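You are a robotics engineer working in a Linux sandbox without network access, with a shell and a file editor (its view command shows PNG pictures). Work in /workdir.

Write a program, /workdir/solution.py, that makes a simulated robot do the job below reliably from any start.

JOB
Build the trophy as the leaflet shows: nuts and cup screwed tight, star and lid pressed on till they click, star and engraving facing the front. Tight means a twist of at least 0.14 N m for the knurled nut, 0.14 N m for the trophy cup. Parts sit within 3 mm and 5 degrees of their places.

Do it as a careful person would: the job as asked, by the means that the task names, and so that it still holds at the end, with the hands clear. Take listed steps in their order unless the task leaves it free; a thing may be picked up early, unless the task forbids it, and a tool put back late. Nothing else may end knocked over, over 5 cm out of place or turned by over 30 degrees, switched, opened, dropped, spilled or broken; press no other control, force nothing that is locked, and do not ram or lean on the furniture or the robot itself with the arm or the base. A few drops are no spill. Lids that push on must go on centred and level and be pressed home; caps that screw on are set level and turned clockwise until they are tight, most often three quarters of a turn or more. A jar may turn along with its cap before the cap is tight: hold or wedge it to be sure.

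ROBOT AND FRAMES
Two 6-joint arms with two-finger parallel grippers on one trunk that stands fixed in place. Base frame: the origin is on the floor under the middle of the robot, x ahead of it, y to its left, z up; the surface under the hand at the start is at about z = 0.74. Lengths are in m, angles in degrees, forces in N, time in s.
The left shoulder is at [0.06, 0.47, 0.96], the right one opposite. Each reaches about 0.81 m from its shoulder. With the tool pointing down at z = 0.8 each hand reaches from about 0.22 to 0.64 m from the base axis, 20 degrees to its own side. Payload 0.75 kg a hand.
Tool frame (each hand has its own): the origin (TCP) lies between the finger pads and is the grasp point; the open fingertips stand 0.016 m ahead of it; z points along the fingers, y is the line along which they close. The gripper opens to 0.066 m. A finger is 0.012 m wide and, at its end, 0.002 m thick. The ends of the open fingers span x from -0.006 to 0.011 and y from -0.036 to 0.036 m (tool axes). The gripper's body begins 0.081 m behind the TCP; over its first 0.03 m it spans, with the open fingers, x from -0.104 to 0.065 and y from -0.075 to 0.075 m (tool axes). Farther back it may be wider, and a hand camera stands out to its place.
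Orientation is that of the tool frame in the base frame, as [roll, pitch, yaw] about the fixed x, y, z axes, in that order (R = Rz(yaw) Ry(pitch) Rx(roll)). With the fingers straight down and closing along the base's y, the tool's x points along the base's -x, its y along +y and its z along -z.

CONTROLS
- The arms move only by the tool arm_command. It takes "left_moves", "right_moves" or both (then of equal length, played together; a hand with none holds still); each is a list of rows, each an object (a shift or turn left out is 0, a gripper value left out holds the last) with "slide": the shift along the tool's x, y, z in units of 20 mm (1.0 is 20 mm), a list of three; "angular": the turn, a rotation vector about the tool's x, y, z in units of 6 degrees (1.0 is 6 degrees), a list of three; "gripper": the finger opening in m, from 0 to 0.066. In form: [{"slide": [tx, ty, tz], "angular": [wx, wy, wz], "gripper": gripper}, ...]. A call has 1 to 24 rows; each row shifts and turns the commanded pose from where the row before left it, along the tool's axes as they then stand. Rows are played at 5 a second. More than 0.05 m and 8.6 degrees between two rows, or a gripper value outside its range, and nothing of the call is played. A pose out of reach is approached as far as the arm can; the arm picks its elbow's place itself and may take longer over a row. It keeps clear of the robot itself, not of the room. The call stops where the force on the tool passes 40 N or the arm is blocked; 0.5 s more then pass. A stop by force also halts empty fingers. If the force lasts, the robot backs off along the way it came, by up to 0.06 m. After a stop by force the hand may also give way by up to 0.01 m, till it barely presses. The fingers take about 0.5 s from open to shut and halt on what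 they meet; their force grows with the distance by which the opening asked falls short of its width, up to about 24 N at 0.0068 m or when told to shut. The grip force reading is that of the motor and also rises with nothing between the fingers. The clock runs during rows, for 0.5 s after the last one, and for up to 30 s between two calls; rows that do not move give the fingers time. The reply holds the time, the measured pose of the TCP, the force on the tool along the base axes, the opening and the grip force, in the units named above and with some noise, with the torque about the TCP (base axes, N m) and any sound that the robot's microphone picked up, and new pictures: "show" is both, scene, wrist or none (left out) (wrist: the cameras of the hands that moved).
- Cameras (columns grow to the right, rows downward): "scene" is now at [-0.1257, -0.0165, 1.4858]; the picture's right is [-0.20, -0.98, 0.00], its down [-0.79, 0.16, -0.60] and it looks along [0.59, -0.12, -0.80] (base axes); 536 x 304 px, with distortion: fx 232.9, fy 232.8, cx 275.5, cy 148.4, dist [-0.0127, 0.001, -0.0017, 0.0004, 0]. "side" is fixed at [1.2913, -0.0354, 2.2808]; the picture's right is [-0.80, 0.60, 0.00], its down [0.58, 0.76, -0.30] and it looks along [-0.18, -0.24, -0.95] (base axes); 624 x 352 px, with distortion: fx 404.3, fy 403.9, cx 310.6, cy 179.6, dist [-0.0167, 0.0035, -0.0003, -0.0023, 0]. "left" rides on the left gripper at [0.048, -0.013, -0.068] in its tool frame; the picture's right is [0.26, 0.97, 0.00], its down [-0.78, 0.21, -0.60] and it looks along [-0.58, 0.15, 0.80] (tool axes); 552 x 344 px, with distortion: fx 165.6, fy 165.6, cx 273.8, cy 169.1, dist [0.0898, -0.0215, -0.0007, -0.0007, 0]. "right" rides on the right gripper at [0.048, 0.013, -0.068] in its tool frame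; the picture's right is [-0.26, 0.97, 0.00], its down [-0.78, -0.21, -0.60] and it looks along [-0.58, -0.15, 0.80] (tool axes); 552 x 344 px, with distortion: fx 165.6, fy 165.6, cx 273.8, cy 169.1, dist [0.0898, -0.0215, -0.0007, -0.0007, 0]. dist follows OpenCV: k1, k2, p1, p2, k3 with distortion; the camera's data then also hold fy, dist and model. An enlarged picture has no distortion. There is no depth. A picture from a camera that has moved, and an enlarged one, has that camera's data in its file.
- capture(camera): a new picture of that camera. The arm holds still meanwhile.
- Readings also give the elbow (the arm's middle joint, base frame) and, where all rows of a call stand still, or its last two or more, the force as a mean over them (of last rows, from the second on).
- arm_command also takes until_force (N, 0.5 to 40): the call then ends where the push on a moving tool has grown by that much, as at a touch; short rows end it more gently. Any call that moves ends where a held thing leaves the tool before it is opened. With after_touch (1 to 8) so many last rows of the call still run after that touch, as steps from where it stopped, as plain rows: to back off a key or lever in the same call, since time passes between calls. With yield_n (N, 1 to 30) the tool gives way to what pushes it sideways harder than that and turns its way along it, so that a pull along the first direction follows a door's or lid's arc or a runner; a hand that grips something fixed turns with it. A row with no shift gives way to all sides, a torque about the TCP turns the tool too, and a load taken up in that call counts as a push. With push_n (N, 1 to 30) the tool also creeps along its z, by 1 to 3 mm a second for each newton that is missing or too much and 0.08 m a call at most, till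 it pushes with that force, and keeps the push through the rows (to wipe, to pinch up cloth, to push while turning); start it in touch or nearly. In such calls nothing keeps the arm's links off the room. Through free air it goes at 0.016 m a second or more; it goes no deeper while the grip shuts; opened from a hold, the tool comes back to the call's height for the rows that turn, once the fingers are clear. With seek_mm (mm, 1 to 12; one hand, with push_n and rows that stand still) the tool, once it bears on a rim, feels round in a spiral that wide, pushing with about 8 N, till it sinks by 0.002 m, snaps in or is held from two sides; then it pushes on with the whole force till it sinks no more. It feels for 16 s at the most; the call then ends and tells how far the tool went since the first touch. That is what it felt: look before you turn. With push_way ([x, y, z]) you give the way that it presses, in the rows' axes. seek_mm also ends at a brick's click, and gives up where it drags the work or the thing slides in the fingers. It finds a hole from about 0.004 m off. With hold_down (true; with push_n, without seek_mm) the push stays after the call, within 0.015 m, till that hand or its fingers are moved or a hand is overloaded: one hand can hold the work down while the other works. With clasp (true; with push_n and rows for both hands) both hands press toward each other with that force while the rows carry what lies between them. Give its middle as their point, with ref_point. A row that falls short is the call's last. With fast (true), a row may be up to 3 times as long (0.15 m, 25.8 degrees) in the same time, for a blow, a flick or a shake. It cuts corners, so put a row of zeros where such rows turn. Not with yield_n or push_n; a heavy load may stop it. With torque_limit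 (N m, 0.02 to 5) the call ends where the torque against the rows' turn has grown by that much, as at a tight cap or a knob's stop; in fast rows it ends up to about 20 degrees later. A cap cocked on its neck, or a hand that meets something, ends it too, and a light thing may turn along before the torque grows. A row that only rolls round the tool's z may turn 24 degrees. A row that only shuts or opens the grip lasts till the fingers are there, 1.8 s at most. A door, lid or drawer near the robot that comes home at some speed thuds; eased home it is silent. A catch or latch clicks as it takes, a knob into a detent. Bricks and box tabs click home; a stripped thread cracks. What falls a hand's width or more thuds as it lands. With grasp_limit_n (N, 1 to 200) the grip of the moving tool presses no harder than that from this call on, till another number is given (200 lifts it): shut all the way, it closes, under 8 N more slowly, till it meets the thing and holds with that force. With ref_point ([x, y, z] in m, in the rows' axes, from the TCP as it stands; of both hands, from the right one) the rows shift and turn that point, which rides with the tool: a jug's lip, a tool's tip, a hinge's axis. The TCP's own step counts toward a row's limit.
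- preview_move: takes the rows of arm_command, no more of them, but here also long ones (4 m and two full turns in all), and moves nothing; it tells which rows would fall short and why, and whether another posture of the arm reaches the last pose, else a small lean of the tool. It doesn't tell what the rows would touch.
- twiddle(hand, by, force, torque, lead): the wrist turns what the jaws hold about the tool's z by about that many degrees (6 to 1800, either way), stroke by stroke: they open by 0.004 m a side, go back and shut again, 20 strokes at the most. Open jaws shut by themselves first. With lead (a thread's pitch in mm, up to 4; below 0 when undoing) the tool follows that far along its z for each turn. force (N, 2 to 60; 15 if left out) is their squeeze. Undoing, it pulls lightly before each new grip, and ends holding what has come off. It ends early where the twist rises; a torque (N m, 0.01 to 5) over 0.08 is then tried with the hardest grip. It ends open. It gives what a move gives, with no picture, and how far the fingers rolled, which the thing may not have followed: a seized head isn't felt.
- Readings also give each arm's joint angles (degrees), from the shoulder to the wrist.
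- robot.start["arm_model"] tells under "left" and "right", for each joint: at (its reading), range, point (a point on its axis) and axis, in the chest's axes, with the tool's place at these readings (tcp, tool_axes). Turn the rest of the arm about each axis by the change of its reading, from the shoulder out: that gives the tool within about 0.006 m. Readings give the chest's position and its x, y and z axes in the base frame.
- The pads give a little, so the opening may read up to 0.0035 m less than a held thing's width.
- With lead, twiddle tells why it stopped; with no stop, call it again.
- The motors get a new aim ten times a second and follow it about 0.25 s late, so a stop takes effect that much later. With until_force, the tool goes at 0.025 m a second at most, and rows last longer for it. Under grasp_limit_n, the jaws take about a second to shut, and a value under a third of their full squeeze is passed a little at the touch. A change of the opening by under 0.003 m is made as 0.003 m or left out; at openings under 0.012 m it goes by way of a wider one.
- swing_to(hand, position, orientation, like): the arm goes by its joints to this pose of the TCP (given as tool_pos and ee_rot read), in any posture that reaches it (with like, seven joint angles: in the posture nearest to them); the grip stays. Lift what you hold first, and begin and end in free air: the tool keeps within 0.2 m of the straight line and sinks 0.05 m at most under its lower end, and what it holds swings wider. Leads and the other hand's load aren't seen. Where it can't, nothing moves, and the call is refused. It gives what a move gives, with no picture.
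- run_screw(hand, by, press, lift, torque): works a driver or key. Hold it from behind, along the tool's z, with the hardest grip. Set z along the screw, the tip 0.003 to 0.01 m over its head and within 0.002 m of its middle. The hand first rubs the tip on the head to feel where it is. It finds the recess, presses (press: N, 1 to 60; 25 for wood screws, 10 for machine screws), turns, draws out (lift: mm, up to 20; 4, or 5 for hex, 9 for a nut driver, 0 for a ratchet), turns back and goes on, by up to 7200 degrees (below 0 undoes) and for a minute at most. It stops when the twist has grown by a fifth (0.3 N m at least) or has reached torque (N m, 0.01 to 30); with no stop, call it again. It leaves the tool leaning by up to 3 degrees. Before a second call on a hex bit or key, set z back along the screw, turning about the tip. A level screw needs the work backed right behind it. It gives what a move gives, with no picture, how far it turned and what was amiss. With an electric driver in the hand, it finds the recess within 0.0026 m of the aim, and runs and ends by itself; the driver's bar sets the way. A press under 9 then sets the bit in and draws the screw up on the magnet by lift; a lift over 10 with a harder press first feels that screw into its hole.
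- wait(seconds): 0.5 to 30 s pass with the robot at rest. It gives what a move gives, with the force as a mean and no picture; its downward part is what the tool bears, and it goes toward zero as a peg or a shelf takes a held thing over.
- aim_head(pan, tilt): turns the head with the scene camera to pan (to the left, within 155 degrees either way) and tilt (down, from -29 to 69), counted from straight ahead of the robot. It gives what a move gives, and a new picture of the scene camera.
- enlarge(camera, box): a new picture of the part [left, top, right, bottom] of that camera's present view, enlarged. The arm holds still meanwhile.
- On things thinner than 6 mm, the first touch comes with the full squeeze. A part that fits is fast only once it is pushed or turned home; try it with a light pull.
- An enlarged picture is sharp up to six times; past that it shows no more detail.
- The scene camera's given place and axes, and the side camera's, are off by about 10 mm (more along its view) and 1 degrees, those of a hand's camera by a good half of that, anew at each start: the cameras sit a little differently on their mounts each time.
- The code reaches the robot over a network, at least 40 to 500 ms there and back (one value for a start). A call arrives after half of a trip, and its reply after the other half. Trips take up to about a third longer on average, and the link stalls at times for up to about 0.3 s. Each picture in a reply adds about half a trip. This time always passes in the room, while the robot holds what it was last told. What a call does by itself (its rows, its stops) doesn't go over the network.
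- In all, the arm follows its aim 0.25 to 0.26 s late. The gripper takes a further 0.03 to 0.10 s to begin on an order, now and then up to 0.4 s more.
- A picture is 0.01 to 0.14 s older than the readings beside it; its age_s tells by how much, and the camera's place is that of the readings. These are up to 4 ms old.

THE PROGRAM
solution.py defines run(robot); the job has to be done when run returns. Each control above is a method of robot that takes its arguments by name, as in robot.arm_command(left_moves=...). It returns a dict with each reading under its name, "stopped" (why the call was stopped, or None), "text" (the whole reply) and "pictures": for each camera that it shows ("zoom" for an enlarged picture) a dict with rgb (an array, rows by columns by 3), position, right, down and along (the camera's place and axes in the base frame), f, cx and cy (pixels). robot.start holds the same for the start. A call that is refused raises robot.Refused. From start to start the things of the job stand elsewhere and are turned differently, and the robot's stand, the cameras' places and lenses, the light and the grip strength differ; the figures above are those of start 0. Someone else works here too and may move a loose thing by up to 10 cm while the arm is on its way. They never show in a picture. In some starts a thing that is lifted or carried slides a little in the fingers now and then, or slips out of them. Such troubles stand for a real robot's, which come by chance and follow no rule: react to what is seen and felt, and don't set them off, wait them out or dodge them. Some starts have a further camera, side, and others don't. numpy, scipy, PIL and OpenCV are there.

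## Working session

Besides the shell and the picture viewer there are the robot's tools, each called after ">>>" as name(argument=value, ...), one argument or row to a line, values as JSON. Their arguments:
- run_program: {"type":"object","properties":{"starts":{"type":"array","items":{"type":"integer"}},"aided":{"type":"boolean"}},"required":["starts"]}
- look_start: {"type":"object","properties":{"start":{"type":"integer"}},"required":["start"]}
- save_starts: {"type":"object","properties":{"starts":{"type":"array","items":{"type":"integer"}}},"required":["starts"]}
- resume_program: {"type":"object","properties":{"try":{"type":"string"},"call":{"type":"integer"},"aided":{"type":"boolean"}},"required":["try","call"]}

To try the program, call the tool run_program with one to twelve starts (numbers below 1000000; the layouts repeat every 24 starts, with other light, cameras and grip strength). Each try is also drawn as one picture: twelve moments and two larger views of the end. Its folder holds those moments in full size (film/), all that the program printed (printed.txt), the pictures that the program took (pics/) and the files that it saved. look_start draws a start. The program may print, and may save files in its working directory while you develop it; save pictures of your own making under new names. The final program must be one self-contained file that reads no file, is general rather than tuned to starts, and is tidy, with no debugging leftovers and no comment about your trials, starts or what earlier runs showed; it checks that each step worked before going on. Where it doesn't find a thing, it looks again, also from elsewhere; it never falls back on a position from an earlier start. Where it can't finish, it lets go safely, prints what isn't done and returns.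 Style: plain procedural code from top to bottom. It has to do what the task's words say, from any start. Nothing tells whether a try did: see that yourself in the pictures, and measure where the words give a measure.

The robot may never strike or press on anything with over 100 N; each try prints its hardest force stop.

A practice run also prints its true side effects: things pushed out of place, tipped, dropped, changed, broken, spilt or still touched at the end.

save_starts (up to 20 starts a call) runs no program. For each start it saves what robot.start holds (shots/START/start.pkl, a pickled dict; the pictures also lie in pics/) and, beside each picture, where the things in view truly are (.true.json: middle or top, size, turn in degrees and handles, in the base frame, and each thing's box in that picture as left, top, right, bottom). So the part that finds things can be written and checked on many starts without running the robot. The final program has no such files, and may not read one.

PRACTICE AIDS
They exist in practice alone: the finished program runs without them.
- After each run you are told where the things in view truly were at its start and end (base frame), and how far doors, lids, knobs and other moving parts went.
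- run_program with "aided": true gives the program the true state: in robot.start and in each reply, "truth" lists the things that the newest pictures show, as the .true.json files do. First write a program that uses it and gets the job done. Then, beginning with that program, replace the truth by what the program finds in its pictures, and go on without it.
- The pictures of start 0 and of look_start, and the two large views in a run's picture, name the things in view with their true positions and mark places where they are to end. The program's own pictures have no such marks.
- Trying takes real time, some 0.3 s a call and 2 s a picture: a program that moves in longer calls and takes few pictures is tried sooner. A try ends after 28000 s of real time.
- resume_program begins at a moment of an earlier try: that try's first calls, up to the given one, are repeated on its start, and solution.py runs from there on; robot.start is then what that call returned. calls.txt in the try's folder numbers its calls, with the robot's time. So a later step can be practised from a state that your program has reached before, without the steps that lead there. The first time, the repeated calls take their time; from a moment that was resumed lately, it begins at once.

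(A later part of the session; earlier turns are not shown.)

```bash
cd /workdir && cat src/i_look.py src/j_hands.py src/k_job.py
```

```text
# ---------------------------------------------------------------- looking

def bodies_of(job, without=None):
    """All that stands on the table, as (solid, pose) pairs."""
    parts = [part for part in job['parts'] if part is not without and part['state'] in ('loose', 'placed')]
    return job['fixtures'] + [(SOLIDS[part['name']], part['T']) for part in parts]


def corners_of(part, margin=0.0):
    corners = apply(part['T'], SOLIDS[part['name']]['corners'])
    return np.vstack([corners + margin * way for way in np.vstack([np.eye(3)[:2], -np.eye(3)[:2]])])


def enlarged(job, camera, lens, points, widest):
    """An enlarged picture of the camera that shows the points, as far as they lie in the widest share of its view."""
    pixels = project(lens, points).clip(0, lens['size'])
    share = np.clip(1.1 * (np.ptp(pixels, axis=0) / lens['size']).max(), 0.2, widest)
    half = share * lens['size'] / 2
    middle = ((pixels.min(0) + pixels.max(0)) / 2).clip(half, lens['size'] - half)
    box = [int(value) for value in np.r_[middle - half, middle + half]]
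    return job['robot'].enlarge(camera=camera, box=box)['pictures']['zoom']


def snapshot(job, arm, points, widest=0.9):
    """A view from the hand, placed by the arm's readings."""
    view = make_view(enlarged(job, arm['hand'], dict(arm['lens'], T=tool_now(arm) @ arm['mount']), points, widest))
    arm['q'] = solve_joints(arm, view['T'] @ inverse(arm['given_mount']))[0]
    return dict(view, T=tool_now(arm) @ arm['mount'], screens=fingers_at(tool_now(arm), arm['width']))


def held_body(arm):
    return [(SOLIDS[arm['held']['name']], tool_now(arm) @ arm['held']['in hand'])] if arm['held'] else []


def look(job, arm, framings, steady=None):
    """Takes a view for each framing and finds where the hand truly is; gives the views, placed accordingly."""
    views = [snapshot(job, arm, points) for points in framings]
    tool, slopes, bodies = tool_now(arm), error_slopes(arm), bodies_of(job)
    steady = [body for body in bodies if body[0] is SOLIDS['base']] if steady is None else steady
    screened = [dict(view, screens=view['screens'] + held_body(arm)) for view in views]
    for drift in (1, 6):
        doubt = arm['doubt'] + drift ** 2 * np.diag(np.repeat([0, 0, 0, 0.12 * DEG, 0, 0.4 * MM], 3) ** 2)
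        expected = slopes @ doubt @ slopes.T
        tries = int(np.clip(np.trace(expected[:3, :3]) / MM ** 2 * 20, 100, 3500))
        fit = register(screened, bodies, steady, expected, tool[:3, 3], tries)
        if fit['share'] > 0.42 and fit['count'] > 12 and fit['surprise'] < 40:
            arm['doubt'] = doubt
            learn_errors(arm, fit['correction'] @ tool, fit['covariance'])
            return [dict(corrected(view, fit['correction']), sure=True) for view in views]
    return [dict(view, sure=False) for view in views]


def measure_mount(job, arm):
    """Finds where the hand camera truly sits from its views of the fingertips at two openings."""
    views = []
    for opening in (OPEN, 0.028):
        set_grip(job, arm, opening)
        tips = np.array(list(product((-0.03, 0.03), (-opening / 2 - 0.025, opening / 2 + 0.025), (-0.005, 0.025))))
        view = snapshot(job, arm, apply(tool_now(arm), tips), 0.6)
        views.append(dict(view, T=arm['mount'], opening=arm['width']))

    def rows_of(view, T):
        rows = finger_rows(view['opening'], apply(inverse(T), view['T'][:3, 3]))
        return rows[inside(view, project(view, apply(T, rows[:, :3])))]

    fit = search_pose(views, rows_of, np.eye(4), spread([6 * MM, 4 * MM, 7 * MM], 0.45 * DEG), arm['mount'][:3, 3], 4000, 8)
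    if fit['share'] > 0.7:
        arm['mount'] = inverse(fit['T']) @ arm['mount']
    return fit['share'] > 0.7


def locate(job, views, part, reach=3 * MM):
    """Measures a part near the place where it is thought to rest; tells whether it is there."""
    solid, T = SOLIDS[part['name']], part['T']
    sway = (0.8 if abs(T[2, 2]) > 0.997 else 4) * DEG
    fit = fit_solid(views, solid, T, spread([reach, reach, 0.4 * reach], [sway, sway, 4 * DEG]), bodies_of(job, part), 600)
    if fit['share'] < 0.5 or fit['count'] < 40:
        return False
    part['T'] = fit['T']
    return True


def measure_held(job, arm, views, reach):
    """Measures how the part sits between the fingers, which keep it centred and square to their closing line."""
    part, tool = arm['held'], tool_now(arm)
    solid, T = SOLIDS[part['name']], tool @ part['in hand']
    axes = np.kron(np.eye(2), tool[:3, :3])
    lever = np.eye(6)
    lever[:3, 3:] = np.cross(np.eye(3), apply(T, solid['middle']) - apply(tool, PAD)).T
    for scale in (1, 3):
        slip = spread(np.array([reach, 0.4 * reach, reach]) * scale, np.array([0.6, 1.6, 0.6]) * reach / MM * DEG * scale)
        fit = fit_solid(views, solid, T, lever @ axes @ slip @ axes.T @ lever.T, bodies_of(job), 700 * scale)
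        if fit['share'] > 0.55 and fit['count'] > 30:
            part['in hand'] = inverse(tool) @ fit['T']
            return True
    return False


def survey_view(job):
    """The work area as the head camera sees it, in one enlarged view placed by the mat's grid; None without a mat."""
    for tilt in (48, 40, 56):
        whole = make_view(job['robot'].aim_head(pan=0, tilt=tilt)['pictures']['scene'])
        mat = find_mat(whole)
        if mat is not None:
            whole = corrected(whole, inverse(mat))
            tiles = [enlarged(job, 'scene', whole, np.array([[x, y - 0.25, 0], [x, y + 0.25, 0]]), whole['f'] / 1000)
                     for x in (-0.285, -0.055) for y in (-0.33, 0, 0.33)]
            view = corrected(make_view(stitched(tiles)), inverse(mat))
            fit = register([view], bodies_of(job), [], spread([6 * MM, 6 * MM, 12 * MM], DEG), np.array([-0.15, 0, 0]), 3000)
            if fit['share'] > 0.4:
                seen = corrected(view, fit['correction'])
                return dict(seen, stand=shifted(inverse(mat), (seen['T'] - view['T'])[:3, 3] * [1, 1, 0]))
    return None


# ---------------------------------------------------------------- handling

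def travel(job, arm, end, opening=None):
    """Takes the arm to these joint angles by a clear way, setting the opening as it goes."""
    corners = route(job, arm, end, max(arm['width'], opening or 0))
    if corners is None:
        return False
    return follow(job, arm, eased(arm['q'], joint_steps(arm, corners, 0.036)), opening)


def park(job, arm):
    if not arm['parked']:
        rest = pose([0.28, 0.52 * SIDE[arm['hand']], 1.05], np.diag([-1, 1, -1]))
        arm['parked'] = travel(job, arm, solve_joints(arm, rest)[0])
    return arm['parked']


def go_to(job, arm, tool, opening=None):
    """Parks the other arm and takes this one to the pose."""
    q = joints_for(arm, tool)
    return (joint_room(q) > -3 * DEG and all(park(job, other) for other in job['arms'] if other is not arm)
            and travel(job, arm, q, opening))


def pick(job, move):
    """Comes to the part, measures it from close by, grips it and lifts it; tells whether it is in the hand."""
    arm, part, opening = move['arm'], move['part'], wider(move['width'])
    for _ in range(3):
        if not go_to(job, arm, backed(part['T'] @ move['grip']), opening):
            return False
        views = look(job, arm, [corners_of(part, 0.03)])
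        if not locate(job, views, part):
            part['state'] = 'lost'
            return False
        tool = part['T'] @ move['grip']
        if np.linalg.norm(difference(backed(tool), tool_now(arm)) * np.r_[1, 1, 1, 0.1, 0.1, 0.1]) < 0.012:
            break
    settle(job, arm, backed(tool), 2 * MM)
    glide(job, arm, backed(tool, 3 * MM))
    settle(job, arm, tool)
    part['in hand'] = inverse(tool_now(arm)) @ part['T']
    part['width'] = set_grip(job, arm, 0)
    if not -6 * MM < part['width'] - move['width'] < 2 * MM or part['width'] < MM:
        set_grip(job, arm, opening)
        glide(job, arm, backed(tool))
        return False
    part['in hand'][1, 3] -= apply(part['in hand'], apply(move['grip'], PAD))[1]
    arm['held'], part['state'] = part, 'held'
    glide(job, arm, shifted(tool, LIFT * UP))
    return still_held(job, arm)


def still_held(job, arm):
    part = arm['held']
    if arm['width'] < max(part['width'] - 5 * MM, part['width'] / 2):
        arm['held'], part['state'] = None, 'lost'
    return arm['held'] is not None


def let_go(job, arm, state):
    part = arm['held']
    part['T'], part['state'], arm['held'] = tool_now(arm) @ part['in hand'], state, None
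    set_grip(job, arm, wider(part['width'] + 2 * MM))
    glide(job, arm, backed(tool_now(arm)))


def carry(job, arm, T):
    """Carries the part to pose T and measures, there, how it sits in the hand."""
    part = arm['held']
    if not go_to(job, arm, T @ inverse(part['in hand'])) or not still_held(job, arm):
        return False
    return True


def set_down(job, arm, T):
    """Sets the part down at pose T on the mat."""
    part = arm['held']
    if not carry(job, arm, shifted(T, LIFT * UP)):
        return False
    part['T'] = tool_now(arm) @ part['in hand']
    views = look(job, arm, [np.vstack([corners_of(part, 0.01), corners_of(dict(part, T=T), 0.03)])])
    measure_held(job, arm, views, 1.5 * MM)
    tool = T @ inverse(part['in hand'])
    glide(job, arm, shifted(tool, 3 * MM * UP))
    settle(job, arm, shifted(tool, -0.3 * MM * UP), tries=3)
    let_go(job, arm, 'loose')
    part['T'] = T
    return True


def aim_at(job, arm, goal, turn):
    """Looks at the held part over its place; gives the pose of the tool in which the part would sit there."""
    part, support = arm['held'], goal['support']
    part['T'] = tool_now(arm) @ part['in hand']
    mouth = goal_pose(goal)[:3, 3] + goal['entry'] * UP
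    close = np.vstack([corners_of(part, 6 * MM), mouth - 0.015 * UP])
    views = look(job, arm, [np.vstack([close, corners_of(job['base'], 0.03)]), close])
    if not measure_held(job, arm, views[1:], 1.5 * MM):
        return None
    if support is not job['base']:
        fit = fit_solid(views, SOLIDS[support['name']], support['T'], spread([0.7 * MM, 0.7 * MM, 0.4 * MM], 0.3 * DEG),
                        bodies_of(job, support) + held_body(arm))
        support['T'] = fit['T'] if fit['share'] > 0.5 else support['T']
    return goal_pose(goal) @ turn @ inverse(part['in hand'])


def thread_on(job, arm, goal, turn):
    """Brings the held part over its place and lowers it till it has entered; gives the tool's pose at the seat."""
    entry = goal['entry'] * UP
    if not carry(job, arm, shifted(goal_pose(goal) @ turn, entry + 12 * MM * UP)):
        return None
    for _ in range(5):
        seat = aim_at(job, arm, goal, turn)
        if seat is None or not still_held(job, arm):
            return None
        far = np.linalg.norm(difference(seat, tool_now(arm)) * np.r_[1, 1, 0, 0.08, 0.08, 0.08]) > 4 * MM
        settle(job, arm, shifted(seat, entry + (8 if far else 5) * MM * UP), 0.5 * MM)
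        if not far:
            return seat
    return None


# ---------------------------------------------------------------- the job
# The leaflet's steps: part, what it goes on, its places there (mm), how far above them it enters (mm), its finish.

STEPS = [('star', 'base', [(14, 0, 30)], 8, 'press'),
         ('foot', 'base', [(14, -56, 30), (14, 56, 30)], 107.5, 'rest'),
         ('tall column', 'base', [(14, -56, 42), (14, 56, 42)], 95.5, 'rest'),
         ('plate', 'base', [(-39, 0, 30)], 8, 'rest'),
         ('deck', 'base', [(14, 0, 112)], 25.5, 'rest'),
         ('nut', 'base', [(14, -56, 126), (14, 56, 126)], 11.5, 'screw'),
         ('riser', 'deck', [(0, 0, 14)], 64, 'rest'),
         ('short column', 'deck', [(0, 0, 28)], 50, 'rest'),
         ('collar', 'deck', [(0, 0, 60)], 18, 'rest'),
         ('cup', 'deck', [(0, 0, 68)], 10, 'screw'),
         ('lid', 'cup', [(0, 0, 60.3)], 5.7, 'press')]


def new_job(robot):
    names = ['base'] + [name for name, _, places, _, _ in STEPS for _ in places]
    parts = [{'name': name, 'state': 'lost', 'T': None} for name in names]
    goals = [{'name': name, 'support': parts[names.index(support)], 'offset': pose(np.array(place) * MM),
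              'entry': entry * MM, 'finish': finish, 'part': None, 'done': False}
             for name, support, places, entry, finish in STEPS for place in places]
    return {'robot': robot, 'arms': [new_arm(robot.start, hand) for hand in SIDE], 'parts': parts, 'base': parts[0],
            'goals': goals, 'fixtures': [], 'clicks': 0}


def take_in(job, view, parts):
    """Looks for these parts in the view and notes where they are."""
    known = [body for body in bodies_of(job) if all(body[1] is not part['T'] for part in parts)]
    waiting = list(parts)
    for found in find_parts(view, [part['name'] for part in parts], known):
        alike = [part for part in waiting if part['name'] == found['name']]
        part = min(alike, key=lambda p: 1 if p['state'] == 'lost' else np.linalg.norm((p['T'] - found['T'])[:3, 3]))
        part['T'], part['state'] = found['T'], 'loose'
        waiting = [other for other in waiting if other is not part]


def survey(job):
    """Looks over the table with the head camera and notes where the loose parts are."""
    view = survey_view(job) if all(park(job, arm) for arm in job['arms']) else None
    if view is None:
        return None
    if job['base']['state'] == 'lost':
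        leaflet = find_leaflet(view)
        job['fixtures'] = [(leaflet, np.eye(4))] if leaflet else []
    take_in(job, view, [part for part in job['parts'] if part['state'] in ('loose', 'lost')])
    return view


def leaning(position, heading, lean):
    return pose(position, spin(2, heading * DEG) @ spin(1, -lean * DEG) @ np.diag([-1, 1, -1]))


def calibrate(job, arm):
    """Measures the hand camera's mount and the errors of the arm's readings; gives the views of the base."""
    base, side, views = job['base'], SIDE[arm['hand']], []
    for k, (x, y, z, heading, lean) in enumerate(((-0.14, 0.15, 0.21, -35, 15), (-0.09, 0.17, 0.17, -70, 30),
                                                  (-0.17, 0.10, 0.16, -10, 25))):
        if go_to(job, arm, leaning(base['T'][:3, 3] + [x, side * y, z], side * heading, lean)):
            if 'measured' not in arm and measure_mount(job, arm):
                arm['measured'] = True
            set_grip(job, arm, OPEN)
            if not views:
                look(job, arm, [corners_of(base, 0.15)], [body for body in bodies_of(job) if body[1] is not None][1:])
            views += [view for view in look(job, arm, [corners_of(base, 0.06)], []) if view['sure']]
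    return views if 'measured' in arm else []


def prepare(job):
    view = survey(job)
    if view is None or job['base']['state'] == 'lost':
        return False
    views = []
    for arm in job['arms']:
        arm['stand'] = view['stand']
        views.append(calibrate(job, arm))
    if not all(views):
        return False
    base = job['base']
    base['T'] = pose(base['T'][:3, 3] * [1, 1, 0], least_turn(base['T'][:3, 2], UP) @ base['T'][:3, :3])
    base['T'] = fit_solid(views[0] + views[1], SOLIDS['base'], base['T'],
                          spread([2 * MM, 2 * MM, 0.1 * MM], [0.02 * DEG, 0.02 * DEG, DEG]), bodies_of(job, base))['T']
    base['state'] = 'placed'
    return True
```

```bash
cd /workdir && cat src/d_vision.py; cat dev/wrap.py dev/x2.py mk.sh dev/dv.py dev/ov.py
```

```text
# ---------------------------------------------------------------- pictures

def make_view(picture):
    """A picture without distortion, with its camera's pose and the layers that the fits work on."""
    rgb = np.ascontiguousarray(picture['rgb'])
    f, centre = picture['f'], np.array([picture['cx'], picture['cy']])
    if picture.get('dist') is not None:
        given = np.array([[f, 0, centre[0]], [0, picture.get('fy', f), centre[1]], [0, 0, 1]])
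        wanted = np.array([[f, 0, centre[0]], [0, f, centre[1]], [0, 0, 1]])
        maps = cv2.initUndistortRectifyMap(given, np.array(picture['dist'], float), None, wanted,
                                           rgb.shape[1::-1], cv2.CV_32FC1)
        rgb = cv2.remap(rgb, *maps, cv2.INTER_LINEAR, borderMode=cv2.BORDER_REPLICATE)
    axes = turn(rotvec(np.array([picture['right'], picture['down'], picture['along']]).T))
    logs = np.log(cv2.GaussianBlur(rgb.astype(np.float32), (0, 0), 0.6) + 14)
    colour = np.dstack([0.7 * logs.mean(2), logs[..., 0] - logs[..., 1], logs[..., 1] - logs[..., 2]])
    smooth = cv2.GaussianBlur(colour, (0, 0), 1.5)
    red = ((smooth[..., 1] > 0.3) & (smooth[..., 2] < 0.42 * smooth[..., 1]) & (smooth[..., 2] > -0.2))
    inner = cv2.erode(red.astype(np.uint8), np.ones((7, 7), np.uint8))
    lines = cv2.GaussianBlur(logs[..., 1], (0, 0), 0.6) - cv2.GaussianBlur(logs[..., 1], (0, 0), 3.0)
    return {'T': pose(picture['position'], axes), 'f': f, 'centre': centre, 'size': np.array(rgb.shape[1::-1]),
            'rgb': rgb, 'colour': colour, 'red': red, 'lines': lines.clip(-0.05, 0.05) * inner, 'screens': []}


def project(view, points):
    local = (np.asarray(points) - view['T'][:3, 3]) @ view['T'][:3, :3]
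    return view['centre'] + view['f'] * local[..., :2] / np.maximum(local[..., 2:], 1e-3)


def on_plane(view, pixels, z):
    """Where the rays through the pixels meet the level plane at height z."""
    pixels = np.asarray(pixels, float)
    rays = np.concatenate([(pixels - view['centre']) / view['f'], np.ones_like(pixels[..., :1])], -1)
    rays = rays @ view['T'][:3, :3].T
    return view['T'][:3, 3] + rays * (z - view['T'][2, 3]) / np.minimum(rays[..., 2:], -1e-3)


def inside(view, pixels, border=2):
    return np.all((pixels >= border) & (pixels <= view['size'] - 1 - border), axis=-1)


def sample(layer, pixels):
    flat = pixels.reshape(-1, 2).astype(np.float32).clip(-9999, 9999)
    padded = np.zeros((-(-len(flat) // 1024) * 1024 or 1024, 2), np.float32)
    padded[:len(flat)] = flat
    values = cv2.remap(layer, padded.reshape(-1, 1024, 2), None, cv2.INTER_LINEAR, borderMode=cv2.BORDER_REPLICATE)
    return values.reshape((-1,) + layer.shape[2:])[:len(flat)].reshape(pixels.shape[:-1] + layer.shape[2:])


def visible_edges(view, solid, T, others=()):
    """The solid's outline and sharp edges in this view, as rows of point, tangent and kind, in its own frame.

    The kind is 1 on the outline, whose tangents run so that the solid lies to their right, and 0 inside it."""
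    edges, eye = solid['edges'], apply(inverse(T), view['T'][:3, 3])
    sight = eye - edges[:, :3]
    front_a, front_b = (edges[:, 6:9] * sight).sum(1) > 0, (edges[:, 9:12] * sight).sum(1) > 0
    outline = front_a != front_b
    chosen = outline | (front_a & (edges[:, 12] > 0))
    edges, sight, outline = edges[chosen], sight[chosen], outline[chosen]
    outward = np.sign((np.cross(sight, edges[:, 3:6]) * (edges[:, 6:9] + edges[:, 9:12])).sum(1) + 1e-12)
    rows = np.c_[edges[:, :3], edges[:, 3:6] * outward[:, None], outline]
    rows = rows[inside(view, project(view, apply(T, rows[:, :3])))]
    points = apply(T, rows[:, :3])
    keep = ~hidden(points, view['T'][:3, 3], [(solid, T)] + list(others))
    keep &= ~hidden(points, view['T'][:3, 3], view['screens'], -1.0 * MM)
    return rows[keep]


def edge_frames(view, rows, T):
    """Pixels and unit normals of edge rows; on an outline the normals point outward."""
    pixels = project(view, apply(T, rows[:, :3]))
    tangents = unit(project(view, apply(T, rows[:, :3] + rows[:, 3:6] * 0.2 * MM)) - pixels)
    return pixels, np.c_[tangents[:, 1], -tangents[:, 0]]


def profiles(view, rows, T, reach):
    """How strongly the picture shows each row's edge (or grid line, kind 2) at offsets along its normal."""
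    pixels, normals = edge_frames(view, rows, T)
    offsets = np.arange(-reach - 1, reach + 1.01, 0.5)
    across = normals[:, None, None] * offsets[None, None, :, None]
    strength = np.zeros((len(rows), len(offsets)))
    line = rows[:, 6] == 2
    if line.any():
        span = rows[line, None, :3] + rows[line, None, 3:6] * np.linspace(-11, 11, 14)[:, None] * MM
        strength[line] = sample(view['lines'], project(view, apply(T, span))[:, :, None] + across[line]).mean(1) / 0.012
    if not line.all():
        tangents = np.c_[-normals[:, 1], normals[:, 0]]
        span = pixels[:, None] + tangents[:, None] * np.array([-1.6, 0, 1.6])[:, None]
        colours = sample(view['colour'], span[~line, :, None] + across[~line]).mean(1)
        strength[~line, 1:-1] = np.linalg.norm(colours[:, 2:] - colours[:, :-2], axis=2) / 0.07
    return pixels, normals, offsets, strength


def find_edges(view, rows, T, reach, count=3):
    """For each row the strongest edges near it: their places along the normal and weights from 0 to 1."""
    pixels, normals, offsets, s = profiles(view, rows, T, reach)
    left, middle, right = s[:, 1:-3], s[:, 2:-2], s[:, 3:-1]
    peaks = np.where((middle > left) & (middle >= right) & (middle > 0.3), middle, 0)
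    best = np.argsort(-peaks, axis=1)[:, :count]
    left, middle, right, peaks = (np.take_along_axis(a, best, 1) for a in (left, middle, right, peaks))
    places = offsets[2:-2][best] + 0.25 * (right - left) / np.maximum(2 * middle - left - right, 1e-6) * (peaks > 0)
    weights = np.minimum(peaks, 1) ** 2 * np.minimum(1, 2.5 * peaks / np.maximum(peaks[:, :1], 1e-6))
    return normals, places + (pixels * normals).sum(1)[:, None], weights


def fit_pose(views, rows_of, start, covariance, pivot=None, reaches=(8, 4, 2), guess=None):
    """Moves a body until its edges, rows_of(view, pose), lie on those of the views.

    The covariance, about the pivot, holds it near the start. Gives the pose, its covariance, the share of the
    edges that the pictures confirm, their number, and how unlikely the move was."""
    pivot = start[:3, 3] if pivot is None else pivot
    own_pivot, prior = apply(inverse(start), pivot), np.linalg.inv(covariance)
    T = start if guess is None else guess
    for reach in reaches:
        found = [(v, rows) + find_edges(v, rows, T, reach) for v in views for rows in [rows_of(v, T)] if len(rows)]
        for scale in np.geomspace(max(reach / 2, 0.8), max(reach / 6, 0.6), 4):
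            centre = apply(T, own_pivot)
            away = np.r_[centre - pivot, rotvec(T[:3, :3] @ start[:3, :3].T)]
            normal, pull, confirmed, total = prior.copy(), -prior @ away, 0.0, 0
            for view, rows, normals, places, weights in found:
                points = apply(T, rows[:, :3])
                pixels = project(view, points)
                misses = places - (pixels * normals).sum(1)[:, None]
                liking = weights / (1 + (misses / scale) ** 2) ** 2
                pick = liking.argmax(1)[:, None]
                miss, weight = np.take_along_axis(misses, pick, 1)[:, 0], liking.max(1)
                depth = (points - view['T'][:3, 3]) @ view['T'][:3, 2]
                slope = np.c_[normals * view['f'], -((pixels - view['centre']) * normals).sum(1)] / depth[:, None]
                slope = slope @ view['T'][:3, :3].T
                jacobian = np.c_[slope, np.cross(points - centre, slope)]
                weight = weight * np.where(rows[:, 6] == 2, 2.0, 0.5) / scale ** 2
                normal += jacobian.T @ (jacobian * weight[:, None])
                pull += jacobian.T @ (miss * weight)
                confirmed += (weights * np.exp(-0.5 * (misses / 1.3) ** 2)).max(1).sum()
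                total += len(rows)
            T = nudged(T, np.linalg.solve(normal, pull), centre)
    return {'T': T, 'covariance': np.linalg.inv(normal), 'share': confirmed / max(total, 1), 'count': total,
            'surprise': away @ prior @ away}


def search_pose(views, rows_of, start, covariance, pivot=None, tries=1500, keep=5):
    """Like fit_pose, from the most promising of many poses drawn from the covariance."""
    pivot = start[:3, 3] if pivot is None else pivot
    draws = np.random.default_rng(0).standard_normal((tries, 6)) * np.linspace(0, 1, tries)[:, None] ** 0.3 * 1.3
    steps = draws @ np.linalg.cholesky(covariance).T
    turns = turn(steps[:, 3:])
    scores, reach = np.zeros(tries), 4
    for view in views:
        rows = rows_of(view, start)
        rows = rows[::len(rows) // 250 + 1]
        if len(rows):
            points = np.einsum('kij,nj->kni', turns, apply(start, rows[:, :3]) - pivot) + pivot + steps[:, None, :3]
            pixels, normals = edge_frames(view, rows, start)
            moves = ((project(view, points) - pixels) * normals).sum(2)
            widest = int(np.clip(np.percentile(np.abs(moves), 95), 4, 90))
            blur = np.clip(widest / 10, 1, 4)
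            reach = max(reach, int(2.5 * blur))
            strength = cv2.dilate(profiles(view, rows, start, widest)[3].clip(0, 1.5) ** 2, np.ones((1, 3)))
            strength = cv2.GaussianBlur(strength, (2 * int(6 * blur) + 1, 1), 2 * blur)
            columns = np.round(2 * (moves + widest + 1)).astype(int).clip(0, strength.shape[1] - 1)
            scores += strength[np.arange(len(rows)), columns].sum(1)
    fits, tried = [], []
    for k in np.r_[0, np.argsort(-scores)[:60]]:
        if len(fits) <= keep and all(np.linalg.norm(draws[k] - draws[j]) > 0.8 for j in tried):
            tried.append(k)
            guess = nudged(start, steps[k], pivot)
            fits.append(fit_pose(views, rows_of, start, covariance, pivot, (reach, reach // 2 + 1, 3), guess))
    most = max(fit['count'] for fit in fits)
    best = max(fits, key=lambda fit: fit['share'] * (fit['count'] / max(most, 1)) ** 0.5 - 0.003 * fit['surprise'])
    return fit_pose(views, rows_of, start, covariance, pivot, (3, 2), best['T'])


def mat_rows():
    """The mat's grid lines, in pieces of 25 mm, and the rim of its top, about the middle of the top."""
    rows = []
    for axis in (0, 1):
        run, side = np.eye(3)[axis], np.eye(3)[1 - axis]
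        length, width = np.floor(MAT_HALF / GRID)[[axis, 1 - axis]] * GRID
        for offset in np.arange(-width, width + MM, GRID):
            rows += [np.r_[p, run, 2] for p in along(side * offset - run * length, side * offset + run * length, 0.025)]
        for sign in (-1, 1):
            middle = side * sign * MAT_HALF[1 - axis]
            rows += [np.r_[p, run, 0] for p in along(middle - run * MAT_HALF[axis], middle + run * MAT_HALF[axis], 0.008)]
    return np.array(rows)


MAT_ROWS = mat_rows()


def landmarks(view, bodies, steady):
    """Rows, in world axes, of the mat and of the steady bodies, as far as none of the bodies hides them."""
    eye = view['T'][:3, 3]
    sight = MAT_ROWS[:, :3] - eye
    rows = MAT_ROWS[inside(view, project(view, MAT_ROWS[:, :3]), 4) & (sight @ view['T'][:3, 2] > 0.02)
                    & (unit(sight)[:, 2] < -0.2)
                    & ((np.linalg.norm(sight, axis=1) < view['f'] / 600) | (MAT_ROWS[:, 6] < 2))]
    rows = [rows[~hidden(rows[:, :3], eye, bodies + view['screens'], -2 * MM)]]
    for solid, T in steady:
        own = visible_edges(view, solid, T, [b for b in bodies if b[1] is not T])
        rows.append(np.c_[apply(T, own[:, :3]), own[:, 3:6] @ T[:3, :3].T, own[:, 6]])
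    return np.vstack(rows)


def corrected(view, correction):
    return dict(view, T=correction @ view['T'], screens=[(s, correction @ T) for s, T in view['screens']])


def register(views, bodies, steady, covariance, pivot, tries):
    """Finds the correction that the camera's pose needs for the mat and the steady bodies to lie where they are seen."""
    def rows_of(seen, world):
        return landmarks(corrected(seen, inverse(world)), bodies, steady)

    fit = search_pose(views, rows_of, np.eye(4), covariance, pivot, tries, 1 + tries // 500)
    return dict(fit, correction=inverse(fit['T']))


def fit_solid(views, solid, T, covariance, others=(), tries=0):
    """Fits a solid to the views, by a search if tries are given; the covariance is about the solid's middle."""
    def rows_of(seen, at):
        return visible_edges(seen, solid, at, others)

    middle = apply(T, solid['middle'])
    if tries:
        return search_pose(views, rows_of, T, covariance, middle, tries, 1 + tries // 500)
    return fit_pose(views, rows_of, T, covariance, middle, (5, 3, 2))


def silhouette(view, bodies):
    mask = np.zeros(view['size'][::-1], np.uint8)
    for solid, T in bodies:
        for piece in solid['pieces']:
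            corners = cv2.convexHull((16 * project(view, apply(T, piece['corners'])).clip(-9999, 9999)).astype(np.int32))
            cv2.fillConvexPoly(mask, corners, 1, cv2.LINE_8, 4)
    return mask


def window(view, low, high):
    """The part of a view between two pixel corners, for drawing silhouettes, and its slices."""
    low, high = np.clip(low, 0, view['size']).astype(int), np.clip(high, 0, view['size']).astype(int)
    return dict(view, centre=view['centre'] - low, size=high - low), np.s_[low[1]:high[1], low[0]:high[0]]


def stitched(pictures):
    """One picture from enlargements that were all taken from one place."""
    def lens(p):
        return np.array([[p['f'], 0, p['cx']], [0, p['f'], p['cy']], [0, 0, 1]]) @ [p['right'], p['down'], p['along']]

    first = pictures[0]
    maps = [lens(first) @ np.linalg.inv(lens(p)) for p in pictures]
    height, width = first['rgb'].shape[:2]
    frame = np.array([[[0, 0], [width, 0], [width, height], [0, height]]], float)
    corners = np.vstack([cv2.perspectiveTransform(frame, H)[0] for H in maps])
    low, size = corners.min(0), np.ptp(corners, axis=0).astype(int)
    fade = np.outer(*[np.minimum(np.arange(n), np.arange(n)[::-1]).clip(0, 30) for n in (height, width)])
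    total = sum(cv2.warpPerspective(np.dstack([p['rgb'] * fade[..., None], fade]).astype(np.float32),
                                    np.array([[1, 0, -low[0]], [0, 1, -low[1]], [0, 0, 1]]) @ H, tuple(size.tolist()))
                for p, H in zip(pictures, maps))
    rgb = (total[..., :3] / np.maximum(total[..., 3:], 1e-3)).clip(0, 255).astype(np.uint8)
    return dict(first, rgb=rgb, cx=first['cx'] - low[0], cy=first['cy'] - low[1])


# ---- dev wrapper (not part of the final program)
import pickle, time, os, sys, traceback
np.set_printoptions(precision=2, suppress=True, linewidth=200)
DEV={'n':0,'t0':time.time(),'clock':0,'k':0,'job':None,'log':[],'truth':None,'draw':True}
def d6(A,B):
    d=difference(A,B); return np.r_[d[:3]*1000,d[3:]/DEG].round(1)
def say(*a): print('%4d %5.0f %5.0f'%(DEV['n'],DEV['clock'],time.time()-DEV['t0']),*a,flush=True)
class Spy:
    def __init__(s,robot): s.robot=robot; s.start=robot.start; s.Refused=robot.Refused
    def __getattr__(s,name):
        f=getattr(s.robot,name)
        def call(**kw):
            r=f(**kw); DEV['n']+=1; DEV['clock']=r.get('clock',DEV['clock'])
            if r.get('truth'): DEV['truth']=r['truth']
            DEV['log'].append((DEV['n'],name,kw,{k:v for k,v in r.items() if k not in('pictures','text','truth')}))
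            if r.get('stopped'): say('STOPPED',r['stopped'])
            for k in r:
                if 'sound' in k or 'heard' in k: say('SOUND',k,r[k])
            return r
        return call
def strip(job): return {k:v for k,v in job.items() if k!='robot'}
class _P(pickle.Pickler):
    def persistent_id(s,o):
        for k,v in SOLIDS.items():
            if o is v: return k
class _U(pickle.Unpickler):
    def persistent_load(s,k): return SOLIDS[k]
def dump(obj,name):
    with open(name,'wb') as f: _P(f).dump(obj)
def load(name): return _U(open(name,'rb')).load()
def save(job,tag,extra=None):
    dump((strip(job),extra,DEV['n']),'state_%04d_%s.pkl'%(DEV['n'],tag.replace(' ','_')))
def resume(robot,path):
    job,extra,DEV['n']=load(path); job['robot']=Spy(robot); return job,extra
def overlay(views,items,tag):
    ims=[]
    for v in views:
        im=v['rgb'].copy()
        for rows_of,col in items:
            rows,T=rows_of(v)
            for u in (project(v,apply(T,rows[:,:3])) if len(rows) else []): cv2.circle(im,tuple(int(x) for x in u.clip(-999,9999)*16),9,col,-1,cv2.LINE_AA,4)
        cv2.putText(im,'%d %s'%(DEV['n'],tag),(4,14),0,.45,(255,255,255),3,cv2.LINE_AA); cv2.putText(im,'%d %s'%(DEV['n'],tag),(4,14),0,.45,(0,0,0),1,cv2.LINE_AA); ims.append(im)
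    for im in ims:
        DEV['k']+=1; cv2.imwrite('o_%04d_%03d.jpg'%(DEV['n'],DEV['k']),im[:,:,::-1],[1,88])
def light(views): return [{k:(cv2.imencode('.png',x)[1] if k=='rgb' else x) for k,x in v.items() if k not in('colour','red','lines','screens')} for v in views]
_register=register
def register(views,bodies,steady,cov,pivot,tries):
    t=time.time(); f=_register(views,bodies,steady,cov,pivot,tries)
    say('   reg sh%.2f n%d su%.0f'%(f['share'],f['count'],f['surprise']),'corr',d6(f['correction']@pose(pivot),pose(pivot)),'sd',(np.sqrt(np.diag(f['covariance']))[:3]*1000).round(2),'tries',tries,'t%.1f'%(time.time()-t))
    DEV['reg']=(bodies,steady)
    if not DEV.get('infit') or f['share']<.45: overlay([corrected(v,f['correction']) for v in views],[(lambda v:(landmarks(v,bodies,steady),np.eye(4)),(0,255,255))],'reg %.2f'%f['share'])
    return f
_fit_solid=fit_solid
def fit_solid(views,solid,T,cov,others=(),tries=0):
    t=time.time(); f=_fit_solid(views,solid,T,cov,others,tries)
    if sys._getframe(1).f_code.co_name!='best_guess':
        name=[k for k,v in SOLIDS.items() if v is solid][0]; who=sys._getframe(1).f_code.co_name; M=pose(solid['middle'])
        say('   fit',who,name,'sh%.2f n%d su%.0f'%(f['share'],f['count'],f['surprise']),'moved',d6(f['T']@M,T@M),'at',(f['T'][:3,3]*1000).round(1),'tilt %.1f'%(tilt_of(f['T'])/DEG),'t%.1f'%(time.time()-t))
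        items=[(lambda v:(visible_edges(v,solid,f['T'],others),f['T']),(0,255,0))]
        if 'reg' in DEV: items.insert(0,(lambda v:(landmarks(v,DEV['reg'][0]+[(solid,f['T'])]*(who=='measure_held'),DEV['reg'][1]),np.eye(4)),(0,255,255)))
        overlay(views,items,'%s %s %.2f'%(who,name,f['share']))
    return f
_look=look
def look(job,arm,framings,steady=None):
    DEV['infit']=steady is None; pre=pickle.dumps(None); views=_look(job,arm,framings,steady); DEV['infit']=False
    dump((strip(job),arm['hand'],light(views),DEV['truth']),'look_%04d.pkl'%DEV['n']); return views
def traced(name,show=lambda a,r:''):
    f=globals()[name]
    def g(*a,**k):
        n=DEV['n']; t=time.time(); r=f(*a,**k); say(' ',name,'calls',DEV['n']-n,'t%.0f'%(time.time()-t),show(a,r)); return r
    globals()[name]=g
def describe(arm,tool):
    z=tool[:3,2]; q=joints_for(arm,tool)/DEG
    return 'az%d ln%d%s'%(np.degrees(np.arctan2(z[1],z[0])),np.degrees(np.arccos(-z[2])),' UP' if tool[2,0]>0.05 else '')+' q'+str(q.round().astype(int).tolist()).replace(' ','')
traced('settle',lambda a,r:'left %s band %s'%(d6(tool_now(a[1]),a[2]),a[1]['band']/DEG))
traced('glide',lambda a,r:'left %s'%d6(tool_now(a[1]),a[2]))
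traced('travel',lambda a,r:'%s %s left %s'%(a[1]['hand'],r,d6(tool_now(a[1]),tool_at(a[1],a[2]))))
traced('set_grip',lambda a,r:'%.1f -> %.1f'%(a[2]*1000,r*1000))
traced('measure_mount',lambda a,r:'%s %s'%(r,d6(a[1]['mount'],a[1]['given_mount'])))
traced('survey',lambda a,r:' '.join(p['name'] for p in a[0]['parts'] if p['state']=='lost'))
traced('plan_move',lambda a,m:'NONE' if m is None else '== %s %s %.1f h%d %s -> %s %s'%(m['part']['name'],m['arm']['hand'],m['cost'],apply(m['grip'],PAD)[2]*1000,describe(m['arm'],m['part']['T']@m['grip']),describe(m['arm'],m['rest']@m['turn']@m['grip']),'' if m['goal'] else 'RELAY'))
def guarded(body):
    def run(robot):
        try: body(robot)
        except Exception: traceback.print_exc(file=sys.stdout)
        finally: pickle.dump(DEV['log'],open('calls.pkl','wb')); say('end')
    return run
def bring(job,name):
    for n in range(5):
        goals=[g for g in job['goals'] if g['name']==name and not g['done']]
        m=plan_move(job,[p for p in job['parts'] if p['name']==name and p['state']=='loose'],goals)
        if not pick(job,m): say('pick failed'); survey(job); continue
        say('in hand',d6(m['part']['in hand'],inverse(m['grip'])))
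        if m['goal']: return m
        set_down(job,m['arm'],m['rest']@m['turn'])
@guarded
def run(robot):
    job,_=resume(robot,'/workdir/runs/012_start2/state_0038_prepared.pkl')
    m=bring(job,'star'); arm=m['arm']; save(job,'lifted',m)
    seat=thread_on(job,arm,m['goal'],m['turn']); save(job,'over',(m,seat))
    say('in hand',d6(m['part']['in hand'],inverse(m['grip'])))
    aim_at(job,arm,m['goal'],m['turn'])
    glide(job,arm,shifted(seat,5*MM*UP),2*MM,False)
    say('z',d6(tool_now(arm),seat),arm['wrench'])
    aim_at(job,arm,m['goal'],m['turn']); save(job,'touch',(m,seat))
    for F in (4,8,12,16,20,25,30,20,10,0):
        aim=pushing_aim(arm,apply(tool_now(arm),PAD),-F*UP); play(job,arm,[aim,aim,aim])
        J=joint_slopes(arm,arm['q'],tool_now(arm)[:3,3])
        say('F',F,d6(tool_now(arm),seat),'w',arm['wrench'],'lag',(arm['aim']-arm['q']-arm['bias'])/DEG,'tau',J.T@arm['wrench'],job['clicks'])
    aim_at(job,arm,m['goal'],m['turn'])
    let_go(job,arm,'placed'); v=look(job,arm,[corners_of(m['part'],.03)]); locate(job,v,m['part']); m['goal']['done']=True; save(job,'star')
    say([t for t in DEV['truth'] if 'star' in t['name']])
#!/bin/bash
cd /workdir; cat src/*.py dev/wrap.py "$@" > solution.py; python3 -m py_compile solution.py && wc -l solution.py
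import sys, json, glob, pickle, time, os
sys.path.insert(0,'/workdir/dev')
for _f in sorted(glob.glob('/workdir/src/*.py')): exec(compile(open(_f).read(),_f,'exec'))
np.set_printoptions(precision=2, suppress=True, linewidth=170)
def loadpic(f):
    d=json.load(open(f.replace('.png','.json')))
    d={k:(np.array(v) if isinstance(v,list) else v) for k,v in d.items()}
    d['rgb']=cv2.imread(f)[:,:,::-1].copy(); return d
def draw(view,items,scale=2,text=None):
    im=cv2.resize(view['rgb'],None,fx=scale,fy=scale,interpolation=cv2.INTER_CUBIC)
    for rows,T,col in items:
        if len(rows)==0: continue
        for u in project(view,apply(T,rows[:,:3])):
            cv2.circle(im,tuple(int(x) for x in ((u+.5)*scale-.5)*16),16 if scale>1.2 else 10,col,-1,cv2.LINE_AA,4)
    if text: cv2.putText(im,text,(4,16),0,.5,(0,255,0),1,cv2.LINE_AA)
    return im
def sheet(ims,cols=2,out='/tmp/m.png'):
    h=max(i.shape[0] for i in ims); w=max(i.shape[1] for i in ims); r=-(-len(ims)//cols)
    M=np.zeros((h*r,w*cols,3),'u1')
    for k,i in enumerate(ims): M[k//cols*h:k//cols*h+i.shape[0],k%cols*w:k%cols*w+i.shape[1]]=i
    cv2.imwrite(out,M[:,:,::-1])
def d6(A,B):
    d=difference(A,B); return np.r_[d[:3]*1000,d[3:]/DEG]
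NAMES={'wide column foot':'foot','tall column':'tall column','upper deck':'deck','small riser':'riser','short column':'short column','flat collar':'collar','engraved plate':'plate','knurled nut':'nut','star ornament':'star','trophy cup':'cup','trophy lid':'lid','trophy base':'base'}
def tool_of(r,h): return pose(r[h+'_tool_pos'],Rotation.from_euler('xyz',r[h+'_ee_rot'],degrees=True).as_matrix())
import sys,glob,cv2,numpy as np
# usage: ov.py run from to [cols] [scale]
d=glob.glob('/workdir/runs/'+sys.argv[1]+'*')[0]; a,b=int(sys.argv[2]),int(sys.argv[3]); cols=int(sys.argv[4]) if len(sys.argv)>4 else 3; sc=float(sys.argv[5]) if len(sys.argv)>5 else 1
F=[f for f in sorted(glob.glob(d+'/o_*.jpg')) if a<=int(f.split('/')[-1][2:6])<=b]
I=[cv2.resize(cv2.imread(f),(int(552*sc),int(344*sc)),interpolation=cv2.INTER_CUBIC) for f in F][:18]
h,w=I[0].shape[:2]; M=np.zeros((h*-(-len(I)//cols),w*min(cols,len(I)),3),'u1')
for k,i in enumerate(I): M[k//cols*h:k//cols*h+h,k%cols*w:k%cols*w+w]=i
cv2.imwrite('/tmp/m.png',M); print(len(F))
```

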